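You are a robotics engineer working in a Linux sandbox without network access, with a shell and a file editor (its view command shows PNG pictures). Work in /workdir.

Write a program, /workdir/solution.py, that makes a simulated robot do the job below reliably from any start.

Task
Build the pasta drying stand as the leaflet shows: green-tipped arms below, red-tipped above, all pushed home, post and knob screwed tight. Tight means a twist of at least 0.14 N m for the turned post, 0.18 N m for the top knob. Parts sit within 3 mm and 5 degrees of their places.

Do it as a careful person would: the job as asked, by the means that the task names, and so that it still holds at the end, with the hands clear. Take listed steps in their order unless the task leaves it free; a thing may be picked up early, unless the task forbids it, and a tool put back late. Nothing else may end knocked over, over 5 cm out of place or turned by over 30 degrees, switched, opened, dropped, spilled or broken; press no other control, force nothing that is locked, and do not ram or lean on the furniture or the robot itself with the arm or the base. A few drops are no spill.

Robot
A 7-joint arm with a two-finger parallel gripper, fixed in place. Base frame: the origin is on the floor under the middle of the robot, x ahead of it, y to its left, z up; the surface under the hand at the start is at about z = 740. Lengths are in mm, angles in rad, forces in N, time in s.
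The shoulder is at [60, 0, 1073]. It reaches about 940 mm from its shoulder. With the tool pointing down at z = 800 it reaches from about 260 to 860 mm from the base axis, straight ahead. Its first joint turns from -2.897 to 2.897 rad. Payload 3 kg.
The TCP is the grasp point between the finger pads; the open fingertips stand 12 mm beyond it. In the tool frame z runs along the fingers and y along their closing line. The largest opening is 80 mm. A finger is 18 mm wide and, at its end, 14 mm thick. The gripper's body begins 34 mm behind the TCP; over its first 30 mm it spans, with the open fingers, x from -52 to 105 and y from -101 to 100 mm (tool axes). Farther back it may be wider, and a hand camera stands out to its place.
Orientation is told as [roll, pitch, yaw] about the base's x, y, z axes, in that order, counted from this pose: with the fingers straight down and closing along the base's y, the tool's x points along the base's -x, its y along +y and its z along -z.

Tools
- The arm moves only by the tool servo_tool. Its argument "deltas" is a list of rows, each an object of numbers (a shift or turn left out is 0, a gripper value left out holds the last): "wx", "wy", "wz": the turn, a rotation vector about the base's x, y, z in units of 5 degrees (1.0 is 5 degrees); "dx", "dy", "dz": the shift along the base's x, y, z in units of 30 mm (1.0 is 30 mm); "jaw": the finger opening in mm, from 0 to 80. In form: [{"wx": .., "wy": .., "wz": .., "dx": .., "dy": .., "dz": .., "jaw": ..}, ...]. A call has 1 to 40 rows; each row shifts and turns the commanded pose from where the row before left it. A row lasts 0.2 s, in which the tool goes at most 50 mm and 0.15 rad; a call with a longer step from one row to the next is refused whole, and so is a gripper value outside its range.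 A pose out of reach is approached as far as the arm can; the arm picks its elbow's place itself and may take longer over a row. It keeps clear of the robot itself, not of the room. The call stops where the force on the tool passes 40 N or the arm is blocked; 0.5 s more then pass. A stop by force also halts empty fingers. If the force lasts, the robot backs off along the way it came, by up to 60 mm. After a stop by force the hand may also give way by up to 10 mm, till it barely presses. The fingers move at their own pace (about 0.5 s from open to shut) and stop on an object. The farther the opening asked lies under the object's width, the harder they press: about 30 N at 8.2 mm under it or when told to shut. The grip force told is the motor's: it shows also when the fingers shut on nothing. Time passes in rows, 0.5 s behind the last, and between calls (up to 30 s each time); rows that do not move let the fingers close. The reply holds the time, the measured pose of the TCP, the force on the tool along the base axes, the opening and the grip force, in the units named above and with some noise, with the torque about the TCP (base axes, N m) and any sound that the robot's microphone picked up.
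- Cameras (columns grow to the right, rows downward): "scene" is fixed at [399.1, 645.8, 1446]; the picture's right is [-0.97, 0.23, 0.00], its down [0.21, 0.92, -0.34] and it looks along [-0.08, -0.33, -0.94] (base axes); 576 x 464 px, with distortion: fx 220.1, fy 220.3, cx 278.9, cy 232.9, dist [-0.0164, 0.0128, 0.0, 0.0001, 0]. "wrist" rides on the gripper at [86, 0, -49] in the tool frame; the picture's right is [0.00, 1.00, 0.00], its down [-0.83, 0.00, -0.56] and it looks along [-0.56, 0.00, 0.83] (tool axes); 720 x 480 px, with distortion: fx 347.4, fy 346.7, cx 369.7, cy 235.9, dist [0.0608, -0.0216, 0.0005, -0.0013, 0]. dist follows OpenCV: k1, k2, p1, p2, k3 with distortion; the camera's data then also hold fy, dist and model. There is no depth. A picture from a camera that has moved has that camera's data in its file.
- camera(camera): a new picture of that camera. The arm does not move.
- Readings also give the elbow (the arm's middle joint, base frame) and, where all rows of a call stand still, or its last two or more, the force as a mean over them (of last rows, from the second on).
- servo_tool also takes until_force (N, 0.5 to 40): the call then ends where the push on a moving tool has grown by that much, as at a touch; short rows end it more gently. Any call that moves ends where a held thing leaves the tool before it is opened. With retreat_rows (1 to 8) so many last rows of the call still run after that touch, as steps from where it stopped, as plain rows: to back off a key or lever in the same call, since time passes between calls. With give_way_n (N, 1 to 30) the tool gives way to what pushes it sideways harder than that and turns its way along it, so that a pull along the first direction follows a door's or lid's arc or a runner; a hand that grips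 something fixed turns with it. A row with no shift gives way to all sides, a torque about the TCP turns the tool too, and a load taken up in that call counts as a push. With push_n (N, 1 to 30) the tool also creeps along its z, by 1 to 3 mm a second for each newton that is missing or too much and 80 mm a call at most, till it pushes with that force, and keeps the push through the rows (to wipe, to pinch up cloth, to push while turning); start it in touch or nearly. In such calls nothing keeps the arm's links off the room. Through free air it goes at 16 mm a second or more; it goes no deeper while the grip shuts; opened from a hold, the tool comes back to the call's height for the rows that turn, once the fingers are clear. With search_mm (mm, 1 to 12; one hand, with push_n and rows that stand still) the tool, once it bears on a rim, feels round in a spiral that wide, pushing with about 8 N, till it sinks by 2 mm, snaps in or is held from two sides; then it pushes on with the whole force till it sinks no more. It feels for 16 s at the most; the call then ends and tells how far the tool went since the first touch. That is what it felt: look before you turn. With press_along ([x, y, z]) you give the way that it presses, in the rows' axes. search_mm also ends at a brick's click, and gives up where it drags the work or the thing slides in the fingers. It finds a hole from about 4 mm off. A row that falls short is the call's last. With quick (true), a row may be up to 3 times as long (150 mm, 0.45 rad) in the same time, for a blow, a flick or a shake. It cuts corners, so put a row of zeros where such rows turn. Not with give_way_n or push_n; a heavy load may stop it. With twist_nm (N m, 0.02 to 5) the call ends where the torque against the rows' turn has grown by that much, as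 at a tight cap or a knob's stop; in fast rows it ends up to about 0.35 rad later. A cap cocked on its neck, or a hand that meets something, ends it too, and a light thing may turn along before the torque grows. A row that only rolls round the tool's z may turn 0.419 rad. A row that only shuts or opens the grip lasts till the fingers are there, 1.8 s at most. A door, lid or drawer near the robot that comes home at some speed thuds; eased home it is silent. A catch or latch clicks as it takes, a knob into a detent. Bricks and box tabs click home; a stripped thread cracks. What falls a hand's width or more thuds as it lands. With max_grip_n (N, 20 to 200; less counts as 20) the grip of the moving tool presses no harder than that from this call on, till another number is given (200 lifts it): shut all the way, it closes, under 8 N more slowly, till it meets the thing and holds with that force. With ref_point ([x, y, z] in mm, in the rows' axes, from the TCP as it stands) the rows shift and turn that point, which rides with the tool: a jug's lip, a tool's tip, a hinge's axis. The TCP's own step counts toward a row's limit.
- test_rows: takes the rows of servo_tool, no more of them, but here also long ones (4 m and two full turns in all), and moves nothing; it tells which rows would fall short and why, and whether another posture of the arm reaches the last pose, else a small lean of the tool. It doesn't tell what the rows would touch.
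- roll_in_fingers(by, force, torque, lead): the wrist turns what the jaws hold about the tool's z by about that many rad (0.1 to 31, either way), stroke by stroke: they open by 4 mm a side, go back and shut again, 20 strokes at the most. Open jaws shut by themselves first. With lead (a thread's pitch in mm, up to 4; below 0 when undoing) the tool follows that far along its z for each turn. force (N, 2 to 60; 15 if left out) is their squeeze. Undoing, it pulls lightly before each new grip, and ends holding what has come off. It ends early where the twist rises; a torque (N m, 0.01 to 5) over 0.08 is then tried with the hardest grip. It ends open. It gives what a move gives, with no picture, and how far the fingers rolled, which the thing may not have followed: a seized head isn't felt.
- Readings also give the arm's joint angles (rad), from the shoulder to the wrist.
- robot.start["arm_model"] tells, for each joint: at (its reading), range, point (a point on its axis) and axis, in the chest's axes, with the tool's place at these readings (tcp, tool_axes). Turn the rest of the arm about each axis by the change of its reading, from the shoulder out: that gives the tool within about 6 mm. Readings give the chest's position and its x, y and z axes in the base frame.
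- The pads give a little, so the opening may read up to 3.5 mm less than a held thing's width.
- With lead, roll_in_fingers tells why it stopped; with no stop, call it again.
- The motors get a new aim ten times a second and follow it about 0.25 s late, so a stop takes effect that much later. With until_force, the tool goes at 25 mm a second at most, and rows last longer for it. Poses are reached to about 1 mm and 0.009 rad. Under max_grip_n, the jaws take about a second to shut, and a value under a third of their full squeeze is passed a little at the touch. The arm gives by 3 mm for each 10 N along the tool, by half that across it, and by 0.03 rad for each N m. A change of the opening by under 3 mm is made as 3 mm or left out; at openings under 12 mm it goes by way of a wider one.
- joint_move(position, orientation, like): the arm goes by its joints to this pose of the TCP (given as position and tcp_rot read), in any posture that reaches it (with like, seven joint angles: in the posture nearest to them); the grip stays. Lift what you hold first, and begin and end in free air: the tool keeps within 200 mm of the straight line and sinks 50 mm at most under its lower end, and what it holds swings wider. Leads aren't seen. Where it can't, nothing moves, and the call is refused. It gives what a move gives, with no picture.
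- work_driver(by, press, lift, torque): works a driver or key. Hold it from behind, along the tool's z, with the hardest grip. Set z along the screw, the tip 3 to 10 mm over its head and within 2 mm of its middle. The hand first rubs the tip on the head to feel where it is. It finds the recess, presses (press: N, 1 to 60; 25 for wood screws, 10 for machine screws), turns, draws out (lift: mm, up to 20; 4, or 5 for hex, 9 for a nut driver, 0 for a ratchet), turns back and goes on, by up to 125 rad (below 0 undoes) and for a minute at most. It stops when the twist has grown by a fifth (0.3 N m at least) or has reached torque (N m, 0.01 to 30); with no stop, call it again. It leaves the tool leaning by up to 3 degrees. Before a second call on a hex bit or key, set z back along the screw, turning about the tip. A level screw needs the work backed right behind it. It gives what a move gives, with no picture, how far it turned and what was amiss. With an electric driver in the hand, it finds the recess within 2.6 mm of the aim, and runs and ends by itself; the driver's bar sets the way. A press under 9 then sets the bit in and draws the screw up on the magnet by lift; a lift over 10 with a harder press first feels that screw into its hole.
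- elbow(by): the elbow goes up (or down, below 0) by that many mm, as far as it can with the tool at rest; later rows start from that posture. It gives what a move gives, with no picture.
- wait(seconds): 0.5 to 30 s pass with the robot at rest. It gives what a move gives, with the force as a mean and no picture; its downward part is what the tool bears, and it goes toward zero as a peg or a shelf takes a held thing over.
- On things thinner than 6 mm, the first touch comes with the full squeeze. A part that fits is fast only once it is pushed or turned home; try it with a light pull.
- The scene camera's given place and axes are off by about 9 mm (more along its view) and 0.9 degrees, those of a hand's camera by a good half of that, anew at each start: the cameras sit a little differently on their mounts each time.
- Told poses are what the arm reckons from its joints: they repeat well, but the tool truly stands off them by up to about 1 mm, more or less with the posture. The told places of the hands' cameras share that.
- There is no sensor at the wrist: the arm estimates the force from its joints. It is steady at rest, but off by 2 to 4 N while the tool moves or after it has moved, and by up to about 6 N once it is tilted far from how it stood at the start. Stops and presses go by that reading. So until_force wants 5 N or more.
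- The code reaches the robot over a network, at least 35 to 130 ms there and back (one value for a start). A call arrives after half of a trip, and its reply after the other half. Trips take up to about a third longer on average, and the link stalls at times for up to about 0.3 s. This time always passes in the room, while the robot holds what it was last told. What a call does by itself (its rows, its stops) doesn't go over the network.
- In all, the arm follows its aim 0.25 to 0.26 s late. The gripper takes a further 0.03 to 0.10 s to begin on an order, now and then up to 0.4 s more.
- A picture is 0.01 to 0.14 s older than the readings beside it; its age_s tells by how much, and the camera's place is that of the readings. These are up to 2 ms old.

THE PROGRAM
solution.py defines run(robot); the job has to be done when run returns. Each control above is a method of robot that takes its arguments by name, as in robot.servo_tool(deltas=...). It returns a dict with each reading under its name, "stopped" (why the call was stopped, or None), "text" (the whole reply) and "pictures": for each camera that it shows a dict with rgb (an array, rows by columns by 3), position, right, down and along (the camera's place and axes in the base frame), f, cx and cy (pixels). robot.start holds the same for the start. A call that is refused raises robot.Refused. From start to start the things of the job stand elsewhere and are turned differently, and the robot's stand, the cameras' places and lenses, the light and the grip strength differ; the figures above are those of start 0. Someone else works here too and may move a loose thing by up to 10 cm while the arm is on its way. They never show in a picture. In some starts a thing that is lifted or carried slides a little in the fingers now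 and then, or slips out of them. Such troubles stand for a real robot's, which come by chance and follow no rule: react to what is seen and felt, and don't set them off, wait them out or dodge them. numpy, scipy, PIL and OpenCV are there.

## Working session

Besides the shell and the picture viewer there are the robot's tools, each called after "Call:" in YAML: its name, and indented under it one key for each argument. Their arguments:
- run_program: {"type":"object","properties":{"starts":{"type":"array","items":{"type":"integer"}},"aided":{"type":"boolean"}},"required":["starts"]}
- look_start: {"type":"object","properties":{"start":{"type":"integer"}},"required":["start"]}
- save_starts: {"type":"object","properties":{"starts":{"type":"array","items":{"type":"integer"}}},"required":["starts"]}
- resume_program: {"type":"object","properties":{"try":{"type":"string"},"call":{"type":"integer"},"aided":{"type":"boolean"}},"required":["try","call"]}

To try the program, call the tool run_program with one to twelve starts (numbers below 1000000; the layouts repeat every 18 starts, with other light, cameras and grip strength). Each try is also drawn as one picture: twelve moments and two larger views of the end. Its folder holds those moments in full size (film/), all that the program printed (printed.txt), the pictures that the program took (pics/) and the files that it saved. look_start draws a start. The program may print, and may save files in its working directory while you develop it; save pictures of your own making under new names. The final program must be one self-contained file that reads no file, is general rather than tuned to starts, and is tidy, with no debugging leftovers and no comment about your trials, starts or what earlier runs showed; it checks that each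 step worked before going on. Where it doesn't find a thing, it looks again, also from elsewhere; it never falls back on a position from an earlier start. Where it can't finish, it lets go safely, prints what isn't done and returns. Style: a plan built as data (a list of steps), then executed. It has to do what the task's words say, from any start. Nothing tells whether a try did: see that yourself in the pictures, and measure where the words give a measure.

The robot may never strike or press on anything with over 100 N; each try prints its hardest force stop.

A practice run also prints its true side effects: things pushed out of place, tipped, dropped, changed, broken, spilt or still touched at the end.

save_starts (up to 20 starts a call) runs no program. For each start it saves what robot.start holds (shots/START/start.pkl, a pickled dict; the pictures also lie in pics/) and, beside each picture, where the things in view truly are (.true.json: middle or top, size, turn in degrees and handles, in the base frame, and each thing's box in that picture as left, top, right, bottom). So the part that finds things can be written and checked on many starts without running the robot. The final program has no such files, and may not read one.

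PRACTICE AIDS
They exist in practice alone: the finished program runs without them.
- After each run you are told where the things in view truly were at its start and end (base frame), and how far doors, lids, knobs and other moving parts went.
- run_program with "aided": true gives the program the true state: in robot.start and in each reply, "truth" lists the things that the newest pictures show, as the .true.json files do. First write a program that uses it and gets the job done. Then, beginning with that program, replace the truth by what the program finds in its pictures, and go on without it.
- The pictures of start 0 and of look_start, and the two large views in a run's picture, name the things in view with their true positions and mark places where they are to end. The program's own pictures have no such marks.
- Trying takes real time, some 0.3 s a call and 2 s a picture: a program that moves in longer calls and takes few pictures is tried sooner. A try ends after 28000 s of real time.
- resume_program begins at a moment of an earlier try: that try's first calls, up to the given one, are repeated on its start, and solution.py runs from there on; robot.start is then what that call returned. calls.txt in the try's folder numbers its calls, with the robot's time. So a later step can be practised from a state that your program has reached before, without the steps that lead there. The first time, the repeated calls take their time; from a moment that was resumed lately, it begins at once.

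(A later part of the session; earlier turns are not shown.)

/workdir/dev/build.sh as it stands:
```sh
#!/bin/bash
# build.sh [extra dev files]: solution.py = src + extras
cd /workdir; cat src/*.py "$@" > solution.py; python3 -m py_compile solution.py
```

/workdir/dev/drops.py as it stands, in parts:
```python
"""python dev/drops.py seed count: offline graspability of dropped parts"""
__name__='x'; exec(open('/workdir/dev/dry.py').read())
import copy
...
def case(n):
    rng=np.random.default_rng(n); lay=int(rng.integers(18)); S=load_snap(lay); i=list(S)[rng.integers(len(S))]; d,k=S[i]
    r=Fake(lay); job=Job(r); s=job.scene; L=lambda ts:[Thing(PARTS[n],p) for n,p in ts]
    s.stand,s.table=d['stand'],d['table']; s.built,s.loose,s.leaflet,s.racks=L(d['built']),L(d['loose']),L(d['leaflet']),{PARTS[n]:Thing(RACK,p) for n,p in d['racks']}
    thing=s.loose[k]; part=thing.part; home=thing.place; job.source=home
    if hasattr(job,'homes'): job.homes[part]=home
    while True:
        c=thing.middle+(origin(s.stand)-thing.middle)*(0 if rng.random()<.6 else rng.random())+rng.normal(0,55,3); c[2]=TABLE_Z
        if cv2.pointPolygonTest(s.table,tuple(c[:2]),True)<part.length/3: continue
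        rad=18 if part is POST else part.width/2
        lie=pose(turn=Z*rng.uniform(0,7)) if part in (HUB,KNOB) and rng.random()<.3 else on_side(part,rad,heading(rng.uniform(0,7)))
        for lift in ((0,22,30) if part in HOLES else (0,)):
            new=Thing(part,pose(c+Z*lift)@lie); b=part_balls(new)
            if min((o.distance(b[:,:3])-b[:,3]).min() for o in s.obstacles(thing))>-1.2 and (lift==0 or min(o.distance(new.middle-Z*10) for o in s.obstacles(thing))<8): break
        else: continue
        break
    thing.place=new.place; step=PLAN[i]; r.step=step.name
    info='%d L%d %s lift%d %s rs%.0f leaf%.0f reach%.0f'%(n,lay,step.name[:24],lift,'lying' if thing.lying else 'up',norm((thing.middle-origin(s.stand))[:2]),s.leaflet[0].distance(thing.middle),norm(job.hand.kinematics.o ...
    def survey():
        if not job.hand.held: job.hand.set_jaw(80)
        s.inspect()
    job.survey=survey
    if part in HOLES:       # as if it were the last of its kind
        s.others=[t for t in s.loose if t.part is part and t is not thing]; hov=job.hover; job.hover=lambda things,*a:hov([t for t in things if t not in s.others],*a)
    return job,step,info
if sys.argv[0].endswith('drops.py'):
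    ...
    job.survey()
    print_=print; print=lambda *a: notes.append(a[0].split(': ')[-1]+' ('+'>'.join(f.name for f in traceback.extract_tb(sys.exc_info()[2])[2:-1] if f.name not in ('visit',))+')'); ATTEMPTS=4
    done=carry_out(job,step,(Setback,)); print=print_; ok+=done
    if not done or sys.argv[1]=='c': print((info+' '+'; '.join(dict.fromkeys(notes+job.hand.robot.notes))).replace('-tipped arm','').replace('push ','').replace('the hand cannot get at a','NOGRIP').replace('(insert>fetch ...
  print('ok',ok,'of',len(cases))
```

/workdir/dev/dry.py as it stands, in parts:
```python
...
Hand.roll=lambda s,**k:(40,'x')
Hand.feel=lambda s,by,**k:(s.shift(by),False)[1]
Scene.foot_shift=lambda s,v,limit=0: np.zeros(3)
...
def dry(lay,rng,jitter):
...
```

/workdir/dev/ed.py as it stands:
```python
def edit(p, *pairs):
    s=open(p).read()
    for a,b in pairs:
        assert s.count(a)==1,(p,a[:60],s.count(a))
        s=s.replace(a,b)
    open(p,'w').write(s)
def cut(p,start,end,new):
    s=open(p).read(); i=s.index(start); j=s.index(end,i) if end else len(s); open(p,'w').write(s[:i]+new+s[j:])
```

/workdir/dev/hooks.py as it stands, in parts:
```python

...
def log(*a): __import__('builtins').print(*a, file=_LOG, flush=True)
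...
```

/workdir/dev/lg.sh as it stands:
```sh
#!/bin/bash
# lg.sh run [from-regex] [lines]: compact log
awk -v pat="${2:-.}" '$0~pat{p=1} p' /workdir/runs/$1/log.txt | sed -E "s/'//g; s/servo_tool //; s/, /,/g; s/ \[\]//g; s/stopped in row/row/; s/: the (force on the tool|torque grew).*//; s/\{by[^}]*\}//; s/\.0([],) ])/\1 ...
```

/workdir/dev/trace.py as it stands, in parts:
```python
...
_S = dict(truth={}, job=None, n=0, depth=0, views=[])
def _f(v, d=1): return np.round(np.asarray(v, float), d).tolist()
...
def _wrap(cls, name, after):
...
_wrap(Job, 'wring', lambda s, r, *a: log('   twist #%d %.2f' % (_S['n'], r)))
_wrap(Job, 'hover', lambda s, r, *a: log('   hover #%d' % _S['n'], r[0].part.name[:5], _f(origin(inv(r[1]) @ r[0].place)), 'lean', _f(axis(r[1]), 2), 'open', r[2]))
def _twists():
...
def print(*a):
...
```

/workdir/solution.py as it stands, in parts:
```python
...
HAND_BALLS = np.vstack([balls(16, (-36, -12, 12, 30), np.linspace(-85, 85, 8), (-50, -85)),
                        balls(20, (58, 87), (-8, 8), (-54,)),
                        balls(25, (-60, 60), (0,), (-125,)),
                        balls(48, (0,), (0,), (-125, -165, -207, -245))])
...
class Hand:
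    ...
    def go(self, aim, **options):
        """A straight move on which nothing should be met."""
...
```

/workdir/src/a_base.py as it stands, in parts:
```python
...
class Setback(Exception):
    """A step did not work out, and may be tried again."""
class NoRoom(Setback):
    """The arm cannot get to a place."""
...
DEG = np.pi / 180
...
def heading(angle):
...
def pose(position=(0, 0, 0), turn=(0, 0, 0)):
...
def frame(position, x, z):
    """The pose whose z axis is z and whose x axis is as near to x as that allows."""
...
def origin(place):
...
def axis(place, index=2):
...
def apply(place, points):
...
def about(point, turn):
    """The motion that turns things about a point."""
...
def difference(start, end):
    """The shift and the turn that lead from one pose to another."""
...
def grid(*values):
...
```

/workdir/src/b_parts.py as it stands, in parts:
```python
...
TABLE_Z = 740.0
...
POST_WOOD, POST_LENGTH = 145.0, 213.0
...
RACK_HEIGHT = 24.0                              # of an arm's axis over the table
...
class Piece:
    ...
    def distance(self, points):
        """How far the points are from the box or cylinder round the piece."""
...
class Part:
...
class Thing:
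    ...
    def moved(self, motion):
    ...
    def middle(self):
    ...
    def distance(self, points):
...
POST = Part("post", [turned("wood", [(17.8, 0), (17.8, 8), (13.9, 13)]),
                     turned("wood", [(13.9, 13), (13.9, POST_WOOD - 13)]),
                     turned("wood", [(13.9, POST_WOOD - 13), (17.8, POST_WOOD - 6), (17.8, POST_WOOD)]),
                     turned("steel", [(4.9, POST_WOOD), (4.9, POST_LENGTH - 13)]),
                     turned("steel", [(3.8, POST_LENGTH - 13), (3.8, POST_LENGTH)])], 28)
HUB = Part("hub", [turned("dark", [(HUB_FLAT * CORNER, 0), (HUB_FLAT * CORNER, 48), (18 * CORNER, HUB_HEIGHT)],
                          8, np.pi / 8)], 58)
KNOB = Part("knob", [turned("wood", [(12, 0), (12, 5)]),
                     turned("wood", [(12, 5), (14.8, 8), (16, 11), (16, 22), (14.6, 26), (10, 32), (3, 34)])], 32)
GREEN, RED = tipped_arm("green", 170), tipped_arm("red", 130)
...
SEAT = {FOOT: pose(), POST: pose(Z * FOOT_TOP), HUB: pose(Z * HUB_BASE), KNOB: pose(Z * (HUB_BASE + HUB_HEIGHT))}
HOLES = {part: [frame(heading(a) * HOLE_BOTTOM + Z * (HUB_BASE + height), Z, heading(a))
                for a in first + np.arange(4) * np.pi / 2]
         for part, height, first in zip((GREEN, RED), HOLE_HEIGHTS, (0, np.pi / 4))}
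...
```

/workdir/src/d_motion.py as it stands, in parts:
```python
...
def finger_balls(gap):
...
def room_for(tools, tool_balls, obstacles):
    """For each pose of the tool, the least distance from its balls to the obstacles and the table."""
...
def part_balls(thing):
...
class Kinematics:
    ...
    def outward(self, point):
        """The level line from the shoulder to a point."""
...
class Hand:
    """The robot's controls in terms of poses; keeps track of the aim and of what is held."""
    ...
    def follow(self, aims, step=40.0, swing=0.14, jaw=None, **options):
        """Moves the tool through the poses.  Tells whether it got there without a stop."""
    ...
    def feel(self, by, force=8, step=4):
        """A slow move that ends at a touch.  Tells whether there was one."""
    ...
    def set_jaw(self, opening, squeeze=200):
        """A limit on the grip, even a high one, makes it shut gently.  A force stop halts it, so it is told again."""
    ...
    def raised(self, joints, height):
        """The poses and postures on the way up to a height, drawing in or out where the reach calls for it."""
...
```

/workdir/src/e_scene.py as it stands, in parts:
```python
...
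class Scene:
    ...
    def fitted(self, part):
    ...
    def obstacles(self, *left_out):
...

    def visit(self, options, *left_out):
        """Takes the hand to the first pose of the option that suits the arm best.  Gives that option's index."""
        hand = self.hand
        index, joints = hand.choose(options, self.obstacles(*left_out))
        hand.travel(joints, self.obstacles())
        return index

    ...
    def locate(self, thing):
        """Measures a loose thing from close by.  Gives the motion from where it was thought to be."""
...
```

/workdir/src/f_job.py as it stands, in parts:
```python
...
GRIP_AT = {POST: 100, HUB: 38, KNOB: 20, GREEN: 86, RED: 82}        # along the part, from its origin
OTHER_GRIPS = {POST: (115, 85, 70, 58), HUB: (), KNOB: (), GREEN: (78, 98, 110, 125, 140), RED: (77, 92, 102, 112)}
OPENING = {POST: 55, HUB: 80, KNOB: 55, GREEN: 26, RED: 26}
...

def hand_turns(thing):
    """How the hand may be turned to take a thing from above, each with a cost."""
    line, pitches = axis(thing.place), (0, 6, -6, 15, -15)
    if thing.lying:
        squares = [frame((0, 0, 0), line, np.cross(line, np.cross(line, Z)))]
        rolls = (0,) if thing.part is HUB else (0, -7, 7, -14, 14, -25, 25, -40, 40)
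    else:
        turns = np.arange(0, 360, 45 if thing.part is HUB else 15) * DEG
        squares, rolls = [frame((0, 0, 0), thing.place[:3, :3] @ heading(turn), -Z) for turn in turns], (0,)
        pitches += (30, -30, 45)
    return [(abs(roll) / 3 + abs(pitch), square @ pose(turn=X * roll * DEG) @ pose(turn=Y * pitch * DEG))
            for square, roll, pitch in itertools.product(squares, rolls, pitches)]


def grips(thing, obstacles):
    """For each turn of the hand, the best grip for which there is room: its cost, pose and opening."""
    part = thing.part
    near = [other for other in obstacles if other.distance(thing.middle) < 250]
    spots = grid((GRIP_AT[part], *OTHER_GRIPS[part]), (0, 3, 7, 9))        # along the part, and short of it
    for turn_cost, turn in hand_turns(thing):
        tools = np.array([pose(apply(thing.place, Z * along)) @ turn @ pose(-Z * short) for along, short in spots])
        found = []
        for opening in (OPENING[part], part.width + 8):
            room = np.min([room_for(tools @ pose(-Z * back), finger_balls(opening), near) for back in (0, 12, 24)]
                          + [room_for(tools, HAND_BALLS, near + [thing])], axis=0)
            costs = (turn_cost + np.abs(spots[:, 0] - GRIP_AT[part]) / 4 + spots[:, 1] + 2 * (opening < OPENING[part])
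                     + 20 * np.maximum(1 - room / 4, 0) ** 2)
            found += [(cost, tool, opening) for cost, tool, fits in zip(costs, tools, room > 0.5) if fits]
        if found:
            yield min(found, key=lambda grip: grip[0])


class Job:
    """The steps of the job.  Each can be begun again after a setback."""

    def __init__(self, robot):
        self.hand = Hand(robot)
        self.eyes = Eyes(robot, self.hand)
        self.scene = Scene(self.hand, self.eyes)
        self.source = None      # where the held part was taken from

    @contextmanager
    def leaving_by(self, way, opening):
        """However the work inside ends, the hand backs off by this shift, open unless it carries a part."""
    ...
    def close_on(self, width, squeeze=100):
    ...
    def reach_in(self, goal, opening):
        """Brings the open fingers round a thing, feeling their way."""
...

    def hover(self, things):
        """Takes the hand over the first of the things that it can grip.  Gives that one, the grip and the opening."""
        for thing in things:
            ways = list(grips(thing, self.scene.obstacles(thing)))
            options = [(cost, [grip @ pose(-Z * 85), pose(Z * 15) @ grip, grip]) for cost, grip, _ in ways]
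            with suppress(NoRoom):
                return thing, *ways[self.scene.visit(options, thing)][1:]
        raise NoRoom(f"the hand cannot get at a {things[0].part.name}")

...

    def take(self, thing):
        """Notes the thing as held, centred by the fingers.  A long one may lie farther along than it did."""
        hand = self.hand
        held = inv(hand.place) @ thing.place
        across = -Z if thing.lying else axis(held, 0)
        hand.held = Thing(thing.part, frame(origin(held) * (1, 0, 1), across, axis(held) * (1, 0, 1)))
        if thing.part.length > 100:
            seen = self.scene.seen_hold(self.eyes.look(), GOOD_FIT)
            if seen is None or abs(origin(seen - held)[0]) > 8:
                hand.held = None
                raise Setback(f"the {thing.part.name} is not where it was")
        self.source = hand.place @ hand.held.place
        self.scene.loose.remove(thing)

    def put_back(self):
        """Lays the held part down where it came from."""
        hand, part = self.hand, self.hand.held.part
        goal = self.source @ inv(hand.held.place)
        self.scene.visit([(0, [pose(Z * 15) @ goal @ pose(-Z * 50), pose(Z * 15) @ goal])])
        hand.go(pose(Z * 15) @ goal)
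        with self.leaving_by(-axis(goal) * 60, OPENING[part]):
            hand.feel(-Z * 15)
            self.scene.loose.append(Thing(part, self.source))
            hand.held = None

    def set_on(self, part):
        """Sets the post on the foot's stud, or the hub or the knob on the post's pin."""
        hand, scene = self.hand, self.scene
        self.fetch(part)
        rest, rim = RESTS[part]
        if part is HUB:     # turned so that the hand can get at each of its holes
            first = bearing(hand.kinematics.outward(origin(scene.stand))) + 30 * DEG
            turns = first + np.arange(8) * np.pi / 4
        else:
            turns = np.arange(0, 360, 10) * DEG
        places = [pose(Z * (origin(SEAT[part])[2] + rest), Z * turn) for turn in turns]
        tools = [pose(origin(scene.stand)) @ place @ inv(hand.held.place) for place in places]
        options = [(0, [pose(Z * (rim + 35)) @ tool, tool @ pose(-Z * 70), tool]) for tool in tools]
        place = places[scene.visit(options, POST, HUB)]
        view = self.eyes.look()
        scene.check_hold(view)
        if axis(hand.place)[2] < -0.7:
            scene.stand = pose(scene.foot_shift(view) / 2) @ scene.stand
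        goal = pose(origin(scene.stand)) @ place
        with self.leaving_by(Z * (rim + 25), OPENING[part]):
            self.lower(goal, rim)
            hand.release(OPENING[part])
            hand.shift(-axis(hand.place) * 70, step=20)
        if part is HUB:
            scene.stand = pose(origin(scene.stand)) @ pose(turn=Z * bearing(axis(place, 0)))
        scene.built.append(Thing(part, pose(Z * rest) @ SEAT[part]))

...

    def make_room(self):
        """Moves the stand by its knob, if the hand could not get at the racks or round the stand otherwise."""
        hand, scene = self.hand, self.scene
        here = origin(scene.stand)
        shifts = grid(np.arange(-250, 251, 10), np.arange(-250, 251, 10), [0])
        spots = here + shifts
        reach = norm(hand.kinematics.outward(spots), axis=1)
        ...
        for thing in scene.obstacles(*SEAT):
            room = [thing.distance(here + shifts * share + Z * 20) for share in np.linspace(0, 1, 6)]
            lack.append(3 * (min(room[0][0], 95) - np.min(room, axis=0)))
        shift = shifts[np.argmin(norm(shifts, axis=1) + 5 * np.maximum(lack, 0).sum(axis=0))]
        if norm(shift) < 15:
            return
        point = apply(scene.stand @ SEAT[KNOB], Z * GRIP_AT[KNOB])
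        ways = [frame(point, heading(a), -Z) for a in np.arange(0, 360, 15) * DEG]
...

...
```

```bash
cd /workdir && cat > dev/x.py <<'E'
exec(open('/workdir/dev/ed.py').read())
cut('src/f_job.py','def hand_turns(','class Job:','''def hand_turns(thing):
    """How the hand may be turned to take a thing from above, each with a cost."""
    line, pitches = axis(thing.place), (0, 6, -6, 15, -15, 30, -30, 45)
    if thing.lying:
        squares = [frame((0, 0, 0), line, np.cross(line, np.cross(line, Z)))]
        rolls = (0,) if thing.part is HUB else (0, -7, 7, -14, 14, -25, 25, -40, 40)
    else:
        turns = np.arange(0, 360, 45 if thing.part is HUB else 15) * DEG
        squares, rolls = [frame((0, 0, 0), thing.place[:3, :3] @ heading(turn), -Z) for turn in turns], (0,)
    return [(abs(roll) / 3 + abs(pitch), square @ pose(turn=X * roll * DEG) @ pose(turn=Y * pitch * DEG))
            for square, roll, pitch in itertools.product(squares, rolls, pitches)]


@dataclass
class Grip:
    cost: float
    tool: np.ndarray
    opening: float


def grips(thing, along, turns, obstacles):
    """For each of the hand's turns, the best grip so far along the thing for which there is room."""
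    part = thing.part
    near = [other for other in obstacles if other.distance(thing.middle) < 250]
    tries = list(itertools.product((0, 3, 7, 9), (OPENING[part], part.width + 8)))      # how short, how wide
    squares = pose(apply(thing.place, Z * along)) @ np.array([turn for _, turn in turns])
    costs = []
    for short, opening in tries:
        room = np.min([room_for(squares @ pose(-Z * (short + back)), finger_balls(opening), near) for back in (0, 12, 24)]
                      + [room_for(squares @ pose(-Z * short), HAND_BALLS, near + [thing])], axis=0)
        cost = short + 2 * (opening < OPENING[part]) + 20 * np.maximum(1 - room / 4, 0) ** 2
        costs.append(np.where(room > 0.5, cost + abs(along - GRIP_AT[part]) / 4, np.inf))
    return [Grip(turn_cost + cost, square @ pose(-Z * tries[best][0]), tries[best][1])
            for (turn_cost, _), square, cost, best in zip(turns, squares, np.min(costs, axis=0), np.argmin(costs, axis=0))
            if cost < np.inf]


def working_grips(thing, obstacles):
    """The grips with which a part can be put in its place."""
    turns = hand_turns(thing)
    if thing.part in HOLES:
        turns = [(cost, turn) for cost, turn in turns if abs(axis(turn) @ axis(thing.place)) < 0.3]
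    return [grip for along in (GRIP_AT[thing.part], *OTHER_GRIPS[thing.part])
            for grip in grips(thing, along, turns, obstacles)]


def rescue_grips(thing, obstacles):
    """The grips anywhere on a long part, and with the hand either way round."""
    turns = [(cost, turn @ pose(turn=Z * half)) for cost, turn in hand_turns(thing) for half in (0, np.pi)]
    spots = np.arange(20, POST_WOOD - 15, 15) if thing.part is POST else np.arange(10, thing.part.length - 9, 10)
    return [grip for along in spots if thing.part.length > 100 for grip in grips(thing, along, turns, obstacles)]


''')
edit('src/f_job.py',("""        self.source = None      # where the held part was taken from
""","""        self.places = []        # where the held part may be laid down
"""))
cut('src/f_job.py','    def hover(','    def take(','''    def hover(self, things, kind):
        """Takes the hand over the first of the things that it can grip.  Gives that one and the grip."""
        for thing in things:
            ways = kind(thing, self.scene.obstacles(thing))
            options = [(way.cost, [way.tool @ pose(-Z * 85), pose(Z * 15) @ way.tool, way.tool]) for way in ways]
            with suppress(NoRoom):
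                return thing, ways[self.scene.visit(options, thing)]
        raise NoRoom(f"the hand cannot get at a {things[0].part.name}")

    def pick(self, things, kind):
        """Picks up one of the things with a grip of this kind."""
        for _ in range(3):
            thing, grip = self.hover(things, kind)
            goal = self.scene.locate(thing) @ grip.tool
            shift, turn = difference(grip.tool, goal)
            if norm(shift) < 3 and norm(turn) < 5 * DEG:
                break
        with self.leaving_by(Z * 15, grip.opening):
            self.reach_in(goal, grip.opening)
            self.close_on(thing.part.width)
            self.take(thing)
        self.places = [thing.place] if kind is working_grips and grip.cost < 8 else self.scene.open_places(thing)
        self.hand.go(pose(Z * 15) @ goal @ pose(-Z * 50))

    def fetch(self, part):
        """Picks up a part of this kind: the uppermost, or the nearest to the stand."""
        scene = self.scene
        things = [thing for thing in scene.loose if thing.part is part]
        things.sort(key=lambda thing: norm(thing.middle - origin(scene.stand)) - 50 * thing.middle[2])
        if self.hand.held:
            return
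        if not things:
            raise Setback(f"no {part.name} is to be seen")
        try:
            self.pick(things, working_grips)
        except NoRoom:
            self.rescue(things[0])
            raise

    def rescue(self, thing):
        """Gets a part out of a tight spot: takes it to an open place, or else moves the stand away from it."""
        with suppress(NoRoom):
            if not self.hand.held:
                self.pick([thing], rescue_grips)
            return self.lay_down()
        if self.scene.fitted(KNOB) and not self.hand.held:
            self.make_room(thing)

''')
edit('src/f_job.py',("""        self.source = hand.place @ hand.held.place
""",""),
("""        if thing.part.length > 100:
            seen = self.scene.seen_hold""","""        if thing.part.length > 100 and origin(held)[0] < -50:
            seen = self.scene.seen_hold"""))
cut('src/f_job.py','    def put_back(','    def set_on(','''    def lay_down(self):
        """Lays the held part down where it came from, or in an open place if that spot was tight."""
        hand = self.hand
        goals = [pose(Z * 15) @ place @ inv(hand.held.place) for place in self.places]
        goal = goals[self.scene.visit([(0, [goal @ pose(-Z * 50), goal]) for goal in goals])]
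        hand.go(goal)
        with self.leaving_by(-axis(goal) * 60, OPENING[hand.held.part]):
            hand.feel(-Z * 60)
            self.scene.loose.append(hand.held.moved(hand.place))
            hand.held = None

''')
s=open('src/f_job.py').read().replace('put_back','lay_down'); open('src/f_job.py','w').write(s)
cut('src/f_job.py','    def make_room(','        point = apply(scene.stand @ SEAT[KNOB]','''    def make_room(self, stuck=None):
        """Moves the stand by its knob, if the hand could not get at the arms or round the stand otherwise."""
        hand, scene = self.hand, self.scene
        here = origin(scene.stand)
        shifts = grid(np.arange(-250, 251, 10), np.arange(-250, 251, 10), [0])
        spots = here + shifts
        lack = scene.outlying(spots, 600)
        lack += [(290 if arm.part is RED or arm is stuck else 190) - norm((spots - arm.middle)[:, :2], axis=1)
                 for arm in scene.loose]
        for thing in scene.obstacles(*SEAT):
            room = [thing.distance(here + shifts * share + Z * 20) for share in np.linspace(0, 1, 6)]
            lack.append(3 * (min(room[0][0], 95) - np.min(room, axis=0)))
        shift = shifts[np.argmin(norm(shifts, axis=1) + 5 * np.maximum(lack, 0).sum(axis=0))]
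        if norm(shift) < 15:
            return
''')
edit('src/f_job.py',("""            room = [thing.distance(here + shifts * share + Z * 20) for share in np.linspace(0, 1, 6)]
            lack.append(3 * (min(room[0][0], 95) - np.min(room, axis=0)))
""","""            room = [thing.distance(here + shifts * share + Z * 20) for share in np.linspace(0, 1, 6)]
            lack.append(3 * (min(room[0][0], 95) - np.min(room, axis=0)))
"""))
edit('src/e_scene.py',("""    def visit(self, options""","""    def outlying(self, spots, farthest):
        \"\"\"By how much spots on the table are too near or far for the arm, or too near the edge or the leaflet.\"\"\"
        reach = norm(self.hand.kinematics.outward(spots), axis=1)
        inside = np.array([cv2.pointPolygonTest(self.table, tuple(spot[:2]), True) for spot in spots])
        return [450 - reach, reach - farthest, 100 - inside, 170 - self.leaflet[0].distance(spots)]

    def open_places(self, thing):
        \"\"\"The thing's pose in the nearest open spot, turned every way.\"\"\"
        shifts = grid(np.arange(-600, 601, 20), np.arange(-600, 601, 20), [0])
        spots = thing.middle + shifts
        lack = self.outlying(spots, 680) + [290 - norm((spots - origin(self.stand))[:, :2], axis=1)]
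        lack += [3 * (thing.part.length / 2 + 30 - other.distance(spots)) for other in self.obstacles(thing)]
        shift = shifts[np.argmin(norm(shifts, axis=1) + 10 * np.maximum(lack, 0).sum(axis=0))]
        return [pose(shift) @ about(thing.middle, Z * turn * DEG) @ thing.place for turn in range(0, 360, 15)]

    def visit(self, options"""))
edit('dev/trace.py',("""_f(origin(inv(r[1]) @ r[0].place)), 'lean', _f(axis(r[1]), 2), 'open', r[2]))""","""_f(origin(inv(r[1].tool) @ r[0].place)), 'lean', _f(axis(r[1].tool), 2), 'open', r[1].opening, 'cost %.0f' % r[1].cost))
_wrap(Job, 'lay_down', lambda s, r: log('   laid #%d' % _S['n'], _f(s.scene.loose[-1].middle)))"""))
edit('dev/dry.py',("Hand.feel=lambda s,by,**k:(s.shift(by),False)[1]","""def _feel(s,by,**k):
    if by[2]==-60 and s.held:
        b=part_balls(s.held.moved(s.aim)); by=-Z*min((b[:,2]-(b[:,3] if s.held.moved(s.aim).lying else 0)).min()-TABLE_Z,60)
    s.shift(by); return False
Hand.feel=_feel"""))
edit('dev/drops.py',("; job.source=home\n    if hasattr(job,'homes'): job.homes[part]=home",""),("ATTEMPTS=4","ATTEMPTS=5"))
E
python dev/x.py; F="10 16 23 26 28 31 40 47 60 62 67 79 84"; G="86 89 93 96 100 117 119 124 125 131 133 144 151"; (timeout 570 python dev/drops.py c $F > dev/o1.txt 2>&1 & timeout 570 python dev/drops.py c $G > dev/o2.txt 2>&1; wait); cat dev/o1.txt dev/o2.txt | cut -c1-200
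```

```text
10 L13 red 4 ho lift0  rs458 leaf292 reach517 NOGRIP red (insert>fetch>pick><lambda>)
16 L9 green 4  lift0  rs397 leaf349 reach853 NOGRIP green (insert>fetch>pick><lambda>)
Traceback (most recent call last):
  File "src", line 1264, in fetch
  File "src", line 1242, in pick
  File "/workdir/dev/drops.py", line 44, in <lambda>
    s.others=[t for t in s.loose if t.part is part and t is not thing]; hov=job.hover; job.hover=lambda things,*a:hov([t for t in things if t not in s.others],*a)
                                                                                                                  ~~~^^^^^^^^^^^^^^^^^^^^^^^^^^^^^^^^^^^^^^^^^^^^^
  File "src", line 1237, in hover
x.NoRoom: the hand cannot get at a red-tipped arm

During handling of the above exception, another exception occurred:

Traceback (most recent call last):
  File "/workdir/dev/drops.py", line 52, in <module>
    done=carry_out(job,step,(Setback,)); print=print_; ok+=done
  File "src", line 1620, in carry_out
  File "src", line 1557, in add_arms
  File "src", line 1482, in insert
  File "src", line 1266, in fetch
  File "src", line 1273, in rescue
  File "src", line 1242, in pick
  File "/workdir/dev/drops.py", line 44, in <lambda>
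    s.others=[t for t in s.loose if t.part is part and t is not thing]; hov=job.hover; job.hover=lambda things,*a:hov([t for t in things if t not in s.others],*a)
                                                                                                                  ~~~^^^^^^^^^^^^^^^^^^^^^^^^^^^^^^^^^^^^^^^^^^^^^
  File "src", line 1237, in hover
IndexError: list index out of range
86 L17 green 4  lift0  rs407 leaf290 reach755 NOGRIP green (insert>fetch>pick><lambda>)
89 L15 green 4  lift0  rs382 leaf275 reach872 NOGRIP green (insert>fetch>pick><lambda>)
93 L17 red 4 ho lift0  rs220 leaf202 reach537 
Traceback (most recent call last):
  File "src", line 1264, in fetch
  File "src", line 1242, in pick
  File "/workdir/dev/drops.py", line 44, in <lambda>
    s.others=[t for t in s.loose if t.part is part and t is not thing]; hov=job.hover; job.hover=lambda things,*a:hov([t for t in things if t not in s.others],*a)
                                                                                                                  ~~~^^^^^^^^^^^^^^^^^^^^^^^^^^^^^^^^^^^^^^^^^^^^^
  File "src", line 1237, in hover
x.NoRoom: the hand cannot get at a red-tipped arm

During handling of the above exception, another exception occurred:

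Traceback (most recent call last):
  File "/workdir/dev/drops.py", line 52, in <module>
    done=carry_out(job,step,(Setback,)); print=print_; ok+=done
  File "src", line 1620, in carry_out
  File "src", line 1557, in add_arms
  File "src", line 1482, in insert
  File "src", line 1266, in fetch
  File "src", line 1273, in rescue
  File "src", line 1242, in pick
  File "/workdir/dev/drops.py", line 44, in <lambda>
    s.others=[t for t in s.loose if t.part is part and t is not thing]; hov=job.hover; job.hover=lambda things,*a:hov([t for t in things if t not in s.others],*a)
                                                                                                                  ~~~^^^^^^^^^^^^^^^^^^^^^^^^^^^^^^^^^^^^^^^^^^^^^
  File "src", line 1237, in hover
IndexError: list index out of range
```

```bash
cd /workdir && cat > dev/x.py <<'E'
exec(open('/workdir/dev/ed.py').read())
cut('dev/drops.py','        s.others=[','    return job,step,info','''        for t in s.loose:
            if t.part is part and t is not thing: t.part=Part('other',part.pieces,12)
    job.dropped=thing
''')
edit('dev/drops.py',("print((info+' '+","print((info+' %s '%done+"),("'(insert>fetch><lambda>)'","'(insert>fetch>pick)'"))
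edit('src/f_job.py',('''"""Picks up a part of this kind: the uppermost, or the nearest to the stand."""''','''"""Picks up a part of this kind: one that lies out of its rack, or else the nearest to the stand."""'''),
("norm(thing.middle - origin(scene.stand)) - 50 * thing.middle[2])","norm(thing.middle - origin(scene.stand))\n                    - 50 * abs(thing.middle[2] - TABLE_Z - RACK_HEIGHT))"))
E
python dev/x.py; F="10 16 23 26 28 31 40 47 60 62 67 79 84"; G="86 89 93 96 100 117 119 124 125 131 133 144 151"; (timeout 570 python dev/drops.py c $F > dev/o1.txt 2>&1 & timeout 570 python dev/drops.py c $G > dev/o2.txt 2>&1; wait); cat dev/o1.txt dev/o2.txt | cut -c1-200 | head -40
```

```text
10 L13 red 4 ho lift0  rs458 leaf292 reach517 True NOGRIP red 
16 L9 green 4  lift0  rs397 leaf349 reach853 False NOGRIP green 
23 L0 red 1 ho lift0  rs148 leaf313 reach497 True NOGRIP red ; there is no free way for the arm (insert)
26 L15 green 3  lift0  rs266 leaf158 reach803 True there is no room for the hand (insert)
28 L11 red 3 ho lift22  rs64 leaf295 reach511 True NOGRIP red 
31 L9 red 3 ho lift0  rs146 leaf267 reach587 True NOGRIP red 
40 L10 red 2 ho lift0  rs326 leaf354 reach562 False NOGRIP red 
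47 L1 red 2 ho lift0  rs215 leaf424 reach441 True NOGRIP red 
60 L3 green 1  lift0  rs128 leaf259 reach688 True NOGRIP green 
62 L8 green 4  lift0  rs94 leaf435 reach435 True NOGRIP green 
67 L14 green 2  lift30  rs351 leaf284 reach735 True 
79 L1 red 4 ho lift0  rs549 leaf353 reach679 True NOGRIP red 
84 L11 red 2 ho lift22  rs74 leaf249 reach561 True NOGRIP red 
ok 11 of 13
86 L17 green 4  lift0  rs407 leaf290 reach755 True NOGRIP green 
89 L15 green 4  lift0  rs382 leaf275 reach872 False NOGRIP green 
93 L17 red 4 ho lift0  rs220 leaf202 reach537 True 
96 L14 red 2 ho lift0  rs101 leaf387 reach389 True NOGRIP red 
100 L13 red 3 ho lift22  rs74 leaf150 reach647 True NOGRIP red 
117 L2 red 3 ho lift0  rs180 leaf200 reach557 True NOGRIP red 
119 L7 red 4 ho lift22  rs59 leaf310 reach457 True NOGRIP red 
124 L15 red 2 ho lift22  rs69 leaf203 reach617 True NOGRIP red 
125 L8 red 3 ho lift0  rs121 leaf381 reach412 True NOGRIP red 
131 L8 red 1 ho lift22  rs61 leaf313 reach503 True NOGRIP red 
133 L9 red 4 ho lift0  rs114 leaf240 reach617 True NOGRIP red 
144 L5 red 2 ho lift0  rs153 leaf368 reach432 True NOGRIP red 
151 L13 green 3  lift0  rs417 leaf366 reach867 False NOGRIP green 
ok 11 of 13
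```

```bash
cd /workdir && cat > dev/drop.py <<'E'


# ---- dev: deliberate drops
_pick = Job.pick; _dropped = set(); _R = {}
def _pick_drop(self, things, kind):
    _pick(self, things, kind)
    hand = self.hand; part = hand.held.part
    rng = _R.setdefault('r', np.random.default_rng(int(abs(hand.robot.start['joint angles'][0]) * 1e6) + DROP_SEED + int(_tm.time()) % 1000))
    key = (part.name, len(self.scene.built))
    if key not in _dropped and kind is working_grips:
        _dropped.add(key)
        if rng.random() < DROP_P.get(part, 0):
            h = rng.uniform(0, 260); top = hand.raised(hand.joints, origin(hand.place)[2] + h)[0]
            hand.go(top); hand.held = None
            hand.follow([pose(rng.normal(0, 4, 3)) @ hand.aim @ pose(turn=rng.normal(0, 0.06, 3))], jaw=part.width + 6, swing=0.05)
            hand.set_jaw(80); hand.robot.wait(seconds=1)
            log('   DROP', part.name, 'from', _f(origin(hand.place), 0))
            raise Setback('dropped on purpose')
Job.pick = _pick_drop
DROP_SEED = 1
DROP_P = {POST: 0.8, HUB: 0.8, KNOB: 0.8, GREEN: 0.5, RED: 0.5}
E
dev/build.sh dev/hooks.py dev/trace.py dev/drop.py && cp -r src bak/src_037
```

```text
(no output)
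```

Call:
run_program:
  starts: [4,12,17,1]
  aided: true

```text
start 4: the program ran to its end; ended at 581 s after 312 calls; force stops 0; side effects: none; picture: runs/037_start4/film.png
truly, at the start (base frame, mm): marble foot middle [241.0, 442.0, 758.0], turned -18.0 degrees; arm hub middle [458.0, 430.0, 768.0], turned -33.0 degrees; long green-tipped arm middle [15.0, 783.0, 764.0], turned -45.0 degrees; long green-tipped arm middle [45.0, 754.0, 764.0], turned -45.0 degrees; long green-tipped arm middle [75.0, 724.0, 764.0], turned -45.0 degrees; long green-tipped arm middle [105.0, 694.0, 764.0], turned -45.0 degrees; short red-tipped arm middle [482.0, 317.0, 764.0], turned -45.0 degrees; short red-tipped arm middle [512.0, 287.0, 764.0], turned -45.0 degrees; short red-tipped arm middle [542.0, 257.0, 764.0], turned -45.0 degrees; short red-tipped arm middle [571.0, 228.0, 764.0], turned -45.0 degrees; turned post middle [173.0, 665.0, 758.0], turned -129.0 degrees; top knob middle [628.0, 351.0, 757.0], turned 162.0 degrees
truly, at the end (base frame, mm): marble foot middle [241.0, 442.0, 758.0], turned -18.0 degrees; arm hub middle [263.0, 555.0, 769.0], turned -22.0 degrees; long green-tipped arm middle [15.0, 783.0, 764.0], turned -45.0 degrees; long green-tipped arm middle [45.0, 754.0, 764.0], turned -45.0 degrees; long green-tipped arm middle [75.0, 724.0, 764.0], turned -45.0 degrees; long green-tipped arm middle [105.0, 694.0, 764.0], turned -45.0 degrees; short red-tipped arm middle [482.0, 317.0, 764.0], turned -45.0 degrees; short red-tipped arm middle [512.0, 287.0, 764.0], turned -45.0 degrees; short red-tipped arm middle [542.0, 257.0, 764.0], turned -45.0 degrees; short red-tipped arm middle [571.0, 228.0, 764.0],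 turned -45.0 degrees; turned post middle [241.0, 442.0, 869.0], turned -1.0 degrees; top knob middle [628.0, 351.0, 757.0], turned 162.0 degrees; leaflet middle [462.0, 735.0, 873.0], turned -48.0 degrees
Setback in 'stand the post on the foot's stud': dropped on purpose
Setback in 'slide the hub onto the pin': dropped on purpose
Setback in 'slide the hub onto the pin': the hand cannot get at a hub
Setback in 'slide the hub onto the pin': the hand cannot get at a hub
Setback in 'slide the hub onto the pin': the hand cannot get at a hub
Setback in 'slide the hub onto the pin': the hand cannot get at a hub
Setback in 'slide the hub onto the pin': the hand cannot get at a hub
Setback in 'slide the hub onto the pin': the hand cannot get at a hub
Not done: slide the hub onto the pin; set the knob on the pin; screw the knob down; tighten the knob; make room round the stand; push green-tipped arm 1 home; push green-tipped arm 2 home; push green-tipped arm 3 home; push green-tipped arm 4 home; push red-tipped arm 1 home; push red-tipped arm 2 home; push red-tipped arm 3 home; push red-tipped arm 4 home; check that the post and the knob are still tight; check that all the arms are still home

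start 12: the program ran to its end; ended at 1770 s after 936 calls; force stops 0; side effects: none; picture: runs/037_start12/film.png
truly, at the start (base frame, mm): marble foot middle [275.0, 316.0, 758.0], turned 118.0 degrees; arm hub middle [535.0, 494.0, 768.0], turned 31.0 degrees; long green-tipped arm middle [51.0, 748.0, 764.0], turned -45.0 degrees; long green-tipped arm middle [81.0, 718.0, 764.0], turned -45.0 degrees; long green-tipped arm middle [110.0, 689.0, 764.0], turned -45.0 degrees; long green-tipped arm middle [140.0, 659.0, 764.0], turned -45.0 degrees; short red-tipped arm middle [518.0, 281.0, 764.0], turned -45.0 degrees; short red-tipped arm middle [547.0, 252.0, 764.0], turned -45.0 degrees; short red-tipped arm middle [577.0, 222.0, 764.0], turned -45.0 degrees; short red-tipped arm middle [607.0, 192.0, 764.0], turned -45.0 degrees; turned post middle [95.0, 452.0, 758.0], turned 147.0 degrees; top knob middle [467.0, 361.0, 757.0], turned 38.0 degrees
truly, at the end (base frame, mm): marble foot middle [256.0, 415.0, 758.0], turned 113.0 degrees; arm hub middle [256.0, 415.0, 935.0], turned -143.0 degrees; long green-tipped arm middle [199.0, 488.0, 919.0], turned 35.0 degrees; long green-tipped arm middle [329.0, 472.0, 921.0], turned 142.0 degrees; long green-tipped arm middle [182.0, 359.0, 919.0], turned -55.0 degrees; long green-tipped arm middle [311.0, 340.0, 920.0], turned -144.0 degrees; short red-tipped arm middle [183.0, 424.0, 943.0], turned -92.0 degrees; short red-tipped arm middle [266.0, 488.0, 943.0], turned -8.0 degrees; short red-tipped arm middle [247.0, 343.0, 943.0], turned -10.0 degrees; short red-tipped arm middle [328.0, 405.0, 943.0], turned -98.0 degrees; turned post middle [256.0, 415.0, 869.0], turned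 -15.0 degrees; top knob middle [256.0, 415.0, 980.0], turned 27.0 degrees
Setback in 'stand the post on the foot's stud': dropped on purpose
Setback in 'slide the hub onto the pin': dropped on purpose
Setback in 'set the knob on the pin': dropped on purpose
Setback in 'push green-tipped arm 2 home': dropped on purpose
Setback in 'push green-tipped arm 3 home': dropped on purpose
Setback in 'push green-tipped arm 4 home': dropped on purpose
Setback in 'push red-tipped arm 1 home': dropped on purpose
Setback in 'push red-tipped arm 3 home': the red-tipped arm slipped out of the fingers
Setback in 'push red-tipped arm 3 home': the red-tipped arm slipped out of the fingers
Setback in 'push red-tipped arm 3 home': the place is out of reach
The stand is built.

start 17: the program ran to its end; ended at 1208 s after 640 calls; force stops 0; side effects: pasta long on the floor; picture: runs/037_start17/film.png
truly, at the start (base frame, mm): marble foot middle [288.0, 380.0, 758.0], turned -90.0 degrees; arm hub middle [575.0, 372.0, 768.0], turned -98.0 degrees; long green-tipped arm middle [86.0, 713.0, 764.0], turned -45.0 degrees; long green-tipped arm middle [116.0, 683.0, 764.0], turned -45.0 degrees; long green-tipped arm middle [146.0, 653.0, 764.0], turned -45.0 degrees; long green-tipped arm middle [175.0, 624.0, 764.0], turned -45.0 degrees; short red-tipped arm middle [553.0, 246.0, 764.0], turned -45.0 degrees; short red-tipped arm middle [583.0, 216.0, 764.0], turned -45.0 degrees; short red-tipped arm middle [612.0, 187.0, 764.0], turned -45.0 degrees; short red-tipped arm middle [642.0, 157.0, 764.0], turned -45.0 degrees; turned post middle [-9.0, 748.0, 758.0], turned 76.0 degrees; top knob middle [326.0, 549.0, 757.0], turned -126.0 degrees; leaflet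 middle [615.0, 645.0, 873.0], turned -53.0 degrees
truly, at the end (base frame, mm): marble foot middle [282.0, 383.0, 758.0], turned -100.0 degrees; arm hub middle [282.0, 383.0, 935.0], turned -97.0 degrees; long green-tipped arm middle [190.0, 395.0, 921.0], turned 82.0 degrees; long green-tipped arm middle [-994.0, 2128.0, 6.0], turned -55.0 degrees; long green-tipped arm middle [374.0, 370.0, 921.0], turned -99.0 degrees; long green-tipped arm middle [270.0, 291.0, 922.0], turned 172.0 degrees; short red-tipped arm middle [553.0, 246.0, 764.0], turned -45.0 degrees; short red-tipped arm middle [583.0, 216.0, 764.0], turned -45.0 degrees; short red-tipped arm middle [612.0, 187.0, 764.0], turned -45.0 degrees; short red-tipped arm middle [642.0, 157.0, 764.0], turned -45.0 degrees; turned post middle [282.0, 383.0, 869.0], turned 90.0 degrees; top knob middle [282.0, 383.0, 980.0], turned -131.0 degrees
Setback in 'stand the post on the foot's stud': dropped on purpose
Setback in 'slide the hub onto the pin': dropped on purpose
Setback in 'slide the hub onto the pin': the hub did not find its place
Setback in 'set the knob on the pin': dropped on purpose
Setback in 'push green-tipped arm 1 home': dropped on purpose
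Setback in 'push green-tipped arm 3 home': dropped on purpose
Setback in 'push green-tipped arm 4 home': no green-tipped arm is to be seen
Setback in 'push green-tipped arm 4 home': no green-tipped arm is to be seen
Setback in 'push green-tipped arm 4 home': no green-tipped arm is to be seen
Setback in 'push green-tipped arm 4 home': no green-tipped arm is to be seen
Setback in 'push green-tipped arm 4 home': no green-tipped arm is to be seen
Setback in 'push green-tipped arm 4 home': no green-tipped arm is to be seen
Setback in 'push green-tipped arm 4 home': no green-tipped arm is to be seen
Not done: push green-tipped arm 4 home; push red-tipped arm 1 home; push red-tipped arm 2 home; push red-tipped arm 3 home; push red-tipped arm 4 home; check that the post and the knob are still tight; check that all the arms are still home

start 1: the program ran to its end; ended at 1432 s after 783 calls; force stops 0; side effects: none; picture: runs/037_start1/film.png
truly, at the start (base frame, mm): marble foot middle [242.0, 568.0, 758.0], turned 49.0 degrees; arm hub middle [383.0, 446.0, 768.0], turned 24.0 degrees; long green-tipped arm middle [121.0, 819.0, 764.0], turned -45.0 degrees; long green-tipped arm middle [151.0, 789.0, 764.0], turned -45.0 degrees; long green-tipped arm middle [181.0, 759.0, 764.0], turned -45.0 degrees; long green-tipped arm middle [211.0, 730.0, 764.0], turned -45.0 degrees; short red-tipped arm middle [588.0, 352.0, 764.0], turned -45.0 degrees; short red-tipped arm middle [618.0, 323.0, 764.0], turned -45.0 degrees; short red-tipped arm middle [648.0, 293.0, 764.0], turned -45.0 degrees; short red-tipped arm middle [677.0, 263.0, 764.0], turned -45.0 degrees; turned post middle [437.0, 691.0, 758.0], turned -60.0 degrees; top knob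 middle [412.0, 315.0, 757.0], turned -142.0 degrees
truly, at the end (base frame, mm): marble foot middle [238.0, 538.0, 758.0], turned 43.0 degrees; arm hub middle [238.0, 537.0, 935.0], turned 54.0 degrees; long green-tipped arm middle [164.0, 593.0, 921.0], turned 53.0 degrees; long green-tipped arm middle [293.0, 612.0, 921.0], turned -36.0 degrees; long green-tipped arm middle [183.0, 463.0, 920.0], turned 144.0 degrees; long green-tipped arm middle [313.0, 482.0, 920.0], turned -127.0 degrees; short red-tipped arm middle [167.0, 526.0, 943.0], turned 99.0 degrees; short red-tipped arm middle [228.0, 609.0, 943.0], turned 7.0 degrees; short red-tipped arm middle [249.0, 466.0, 943.0], turned -171.0 degrees; short red-tipped arm middle [310.0, 548.0, 943.0], turned 97.0 degrees; turned post middle [238.0, 538.0, 869.0], turned 146.0 degrees; top knob middle [238.0, 538.0, 980.0], turned -133.0 degrees
Setback in 'stand the post on the foot's stud': dropped on purpose
Setback in 'slide the hub onto the pin': dropped on purpose
Setback in 'set the knob on the pin': dropped on purpose
Setback in 'push green-tipped arm 4 home': dropped on purpose
Setback in 'push red-tipped arm 2 home': dropped on purpose
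Setback in 'push red-tipped arm 4 home': dropped on purpose
The stand is built.
```

```bash
cd /workdir && for s in 4 12 17 1; do echo "-- $s"; dev/lg.sh 037_start$s . 2000 | grep -E "DROP|examine|held thing|hover.*cost [0-9]{2}|laid|did not|out of reach" | sed -E 's/ tilt/ t/; s/F \[.*gap/gap/' | cut -c1-120 | awk '!s[$0]++' | head -32; done
```

```text
-- 4
 DROP post from [177,665,1037]
 examine #58 post {wo:0.98,st:0.36} [170.1,659.7,758] err [1.1,-0.3,0] yaw -90.3 t 90.0/90
 DROP hub from [460,427,1106]
 examine #190 hub {da:0.83} [263.7,554.9,769] err [0.7,-0.1,0] yaw 22 t 90.0/90
 examine #215 hub {da:0.86} [263.4,555,769] err [0.4,-0,0] yaw 22 t 90.0/90
 examine #238 hub {da:0.86} [263.9,554.8,769] err [0.9,-0.2,0] yaw 22 t 90.0/90
 examine #263 hub {da:0.84} [263.5,554.9,769] err [0.5,-0.1,0] yaw 22 t 90.0/90
 examine #288 hub {da:0.85} [263.7,554.9,769] err [0.7,-0.1,0] yaw 22 t 90.0/90
 examine #311 hub {da:0.83} [263.7,555,769] err [0.7,-0,0] yaw 22 t 90.0/90
-- 12
 DROP post from [99,446,848]
 examine #55 post {wo:0.94,st:0.48} [95.3,447.6,758] err [0.3,-2.4,0] yaw 89.6 t 90.0/90
 DROP hub from [532,491,845]
 examine #195 hub {da:0.89} [376.5,472,769] err [0.5,-2,0] yaw 4 t 90.0/90
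 DROP knob from [467,362,938]
 examine #254 knob {wo:0.99} [465.4,360.1,757] err [-0.6,-1.9,0] t 0.0/0
 DROP green from [112,676,907]
 examine #430 green {gr:0.9,wo:0.96} [117.6,698.5,764.7] err [0.6,-2.5,-1.3] yaw 4.2 t 94.4/94
 DROP green from [82,681,875]
 examine #512 green {gr:0.91,wo:0.97} [106.5,677.9,765.4] err [0.5,-2.1,-0.6] yaw 82.4 t 86.2/86
 DROP green from [52,681,890]
 examine #581 green {gr:0.8,wo:0.75} [25.6,596.9,746] err [0.6,-2.1,0] yaw 0.2 t 90.0/90
 hover #582 green [-86,0,9] lean [0,0,-1] open 26 cost 10
 DROP red from [526,291,962]
 examine #651 red-t {re:0.86,wo:0.96} [532.3,281.2,768.8] err [-0.7,-1.8,0.8] yaw 86.6 t 87.4/86
 hover #652 red-t [-102,0,9] lean [0.17,-0.18,-0.97] open 26 cost 21
 #720 joint_move {} p [509.8,273.3,1030.3] gap 0 the held thing left the tool; the comman [heard:thud]
 examine #741 red-t {re:0.91,wo:0.81} [389.2,389.3,746] err [-0.8,-2.7,0] yaw -1.2 t 90.0/90
 hover #743 red-t [-111.4,-0,20.7] lean [-0.1,-0.03,-0.99] open 26 cost 27
 #751 {} p [440.7,407.1,820.1] gap 0 row 2:the held thing left th
 examine #773 red-t {re:0.9,wo:0.87} [410,396.1,746] err [-1,-2.9,0] yaw -0.3 t 90.0/90
 hover #775 red-t [-101.4,-0,19.7] lean [-0.1,-0.03,-0.99] open 26 cost 25
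!! #788 Setback in push red 3 home:the place is out of reach
 laid #795 [631.1,377.8,745.8]
 examine #814 red-t {re:0.88,wo:0.92} [629.6,370,746] err [-1.4,-2,0] yaw -0.6 t 90.0/90
 hover #815 red-t [-82,0,9] lean [0,0,-1] open 26 cost 10
-- 17
 DROP post from [-5,674,960]
 examine #53 post {wo:0.96,st:0.76} [-4,677.9,758] err [-0,0.9,0] yaw 90.6 t 90.0/90
 DROP hub from [574,376,938]
 examine #175 hub {da:0.85} [577.2,373,768] err [0.2,1,0] yaw 0.2 t 0.0/0
!! #203 Setback in slide the hub onto the pin:the hub did not find its place
 laid #208 [577.8,373.6,768.1]
 DROP knob from [326,550,1078]
 examine #294 knob {wo:0.99} [326.9,549.7,757] err [-0.1,0.7,0] t 0.0/0
 DROP green from [172,624,905]
 examine #424 green {wo:0.98,gr:0.72} [176.5,625.8,764] err [0.5,0.8,0] yaw 0 t 90.0/90
 DROP green from [114,679,1064]
-- 1
 DROP post from [428,696,834]
 examine #58 post {wo:0.95,st:0.65} [433.9,686.3,758] err [-0.1,-0.7,0] yaw 89.8 t 90.0/90
 DROP hub from [382,444,1047]
 examine #183 hub {da:0.87} [377.8,445.3,768] err [-0.2,0.3,0] yaw 0.1 t 0.0/0
 DROP knob from [416,318,920]
 examine #250 knob {wo:0.98} [413.9,314.7,757] err [-0.1,-0.3,0] t 0.0/0
 hover #446 green [-86,0,7] lean [-0.17,0.17,-0.97] open 26 cost 12
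 DROP green from [118,680,1001]
 examine #482 green {gr:0.86,wo:0.95} [113.3,678.5,758.3] err [0.3,-0.5,-0.7] yaw 3 t 81.1/81
 DROP red from [633,333,918]
 examine #592 red-t {wo:0.96,re:0.95} [616.3,320.6,764] err [-0.7,-1.4,0] yaw 0.2 t 90.0/90
 DROP red from [688,268,983]
 examine #689 red-t {wo:0.93,re:0.97} [690.4,217.8,750.6] err [-0.6,-0.2,-0.4] yaw 1.7 t 94.5/95
```

```bash
cd /workdir && ls runs/037_start12/film | tail -4; python - <<'E'
from PIL import Image
im=Image.open('/workdir/runs/037_start12/film.png'); print(im.size)
w,h=im.size; im.crop((0,int(h*0.6),w,h)).save('/workdir/dev/m.png')
E
```

```text
08_1149s.png
09_1353s.png
10_1580s.png
11_1770s.png
(1280, 1000)
```

View /workdir/dev/m.png

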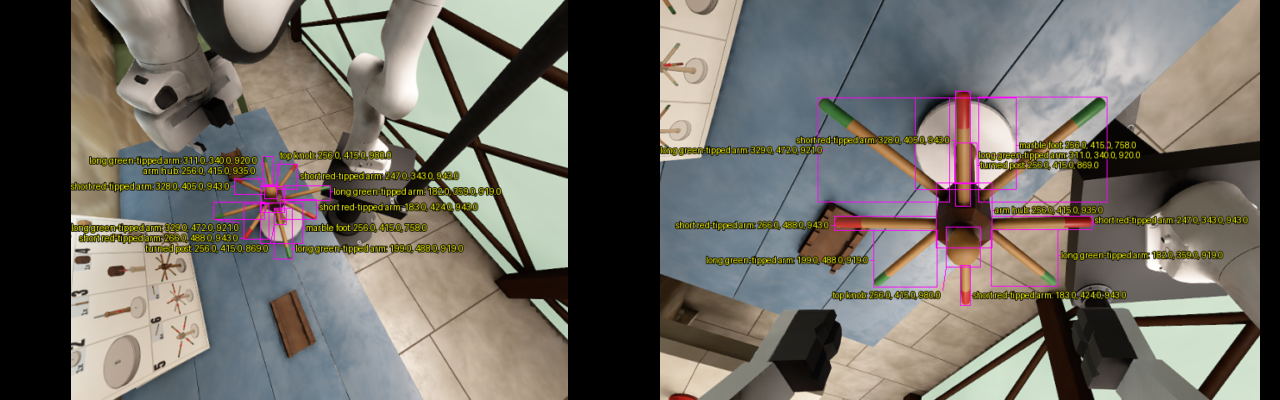

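```bash
cd /workdir && dev/lg.sh 037_start17 'DROP hub' 18 | grep -v "survey:\|sweep\|inspect"; cat > dev/x.py <<'E'
exec(open('/workdir/dev/ed.py').read())
edit('src/f_job.py',("rolls = (0,) if thing.part is HUB else (0, -7, 7, -14, 14, -25, 25, -40, 40)","rolls = (0, -7, 7, -14, 14) + (() if thing.part is HUB else (-25, 25, -40, 40))"),
("cost = short + 2 * (opening < OPENING[part]) + 20 * np.maximum(1 - room / 4, 0) ** 2","cost = short ** 2 / 5 + 2 * (opening < OPENING[part]) + 10 * np.maximum(1 - room / 4, 0) ** 2"))
E
python dev/x.py
```

```text
 DROP hub from [574,376,938]
!! #154 Setback in slide the hub onto the pin:dropped on purpose
 stand 3 {br:0.99,wo:0.98,st:0.86} [287.3,376.5] err [0.3,0.5,-0.5] tilt 0.0/0
 examine #175 hub {da:0.85} [577.2,373,768] err [0.2,1,0] yaw 0.2 tilt 0.0/0
 hover #176 hub [-0,0,38] lean [0,0,-1] open 80 cost 0
 locate #177 hub {da:0.66} moved [-0.1,-0,0] err [0.2,1,0] yaw 0 tilt 0.0/0
 hold #192 {da:0.49} none
 foot #192 {br:0.98} shift [0.1,0.5] err [0.4,1.1,0] tilt 0.0/0 F [-1,-0.4,-1.3]
 #200 {until_force:8} p [286.9,377,954.3] F [0.2,1,-1.6] T [0,0.07,0.25] gap 57.7 row 16
!! #203 Setback in slide the hub onto the pin:the hub did not find its place
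 #206 {until_force:8} p [577.7,373.7,777.9] F [0.2,0.8,1.1] T [0.13,-0.01,0.36] gap 57.7 row 6
 laid #208 [577.8,373.6,768.1]
 stand 3 {br:0.99,wo:0.99,st:0.85} [287.3,376.7] err [0.3,0.7,-0.5] tilt 0.0/0
```

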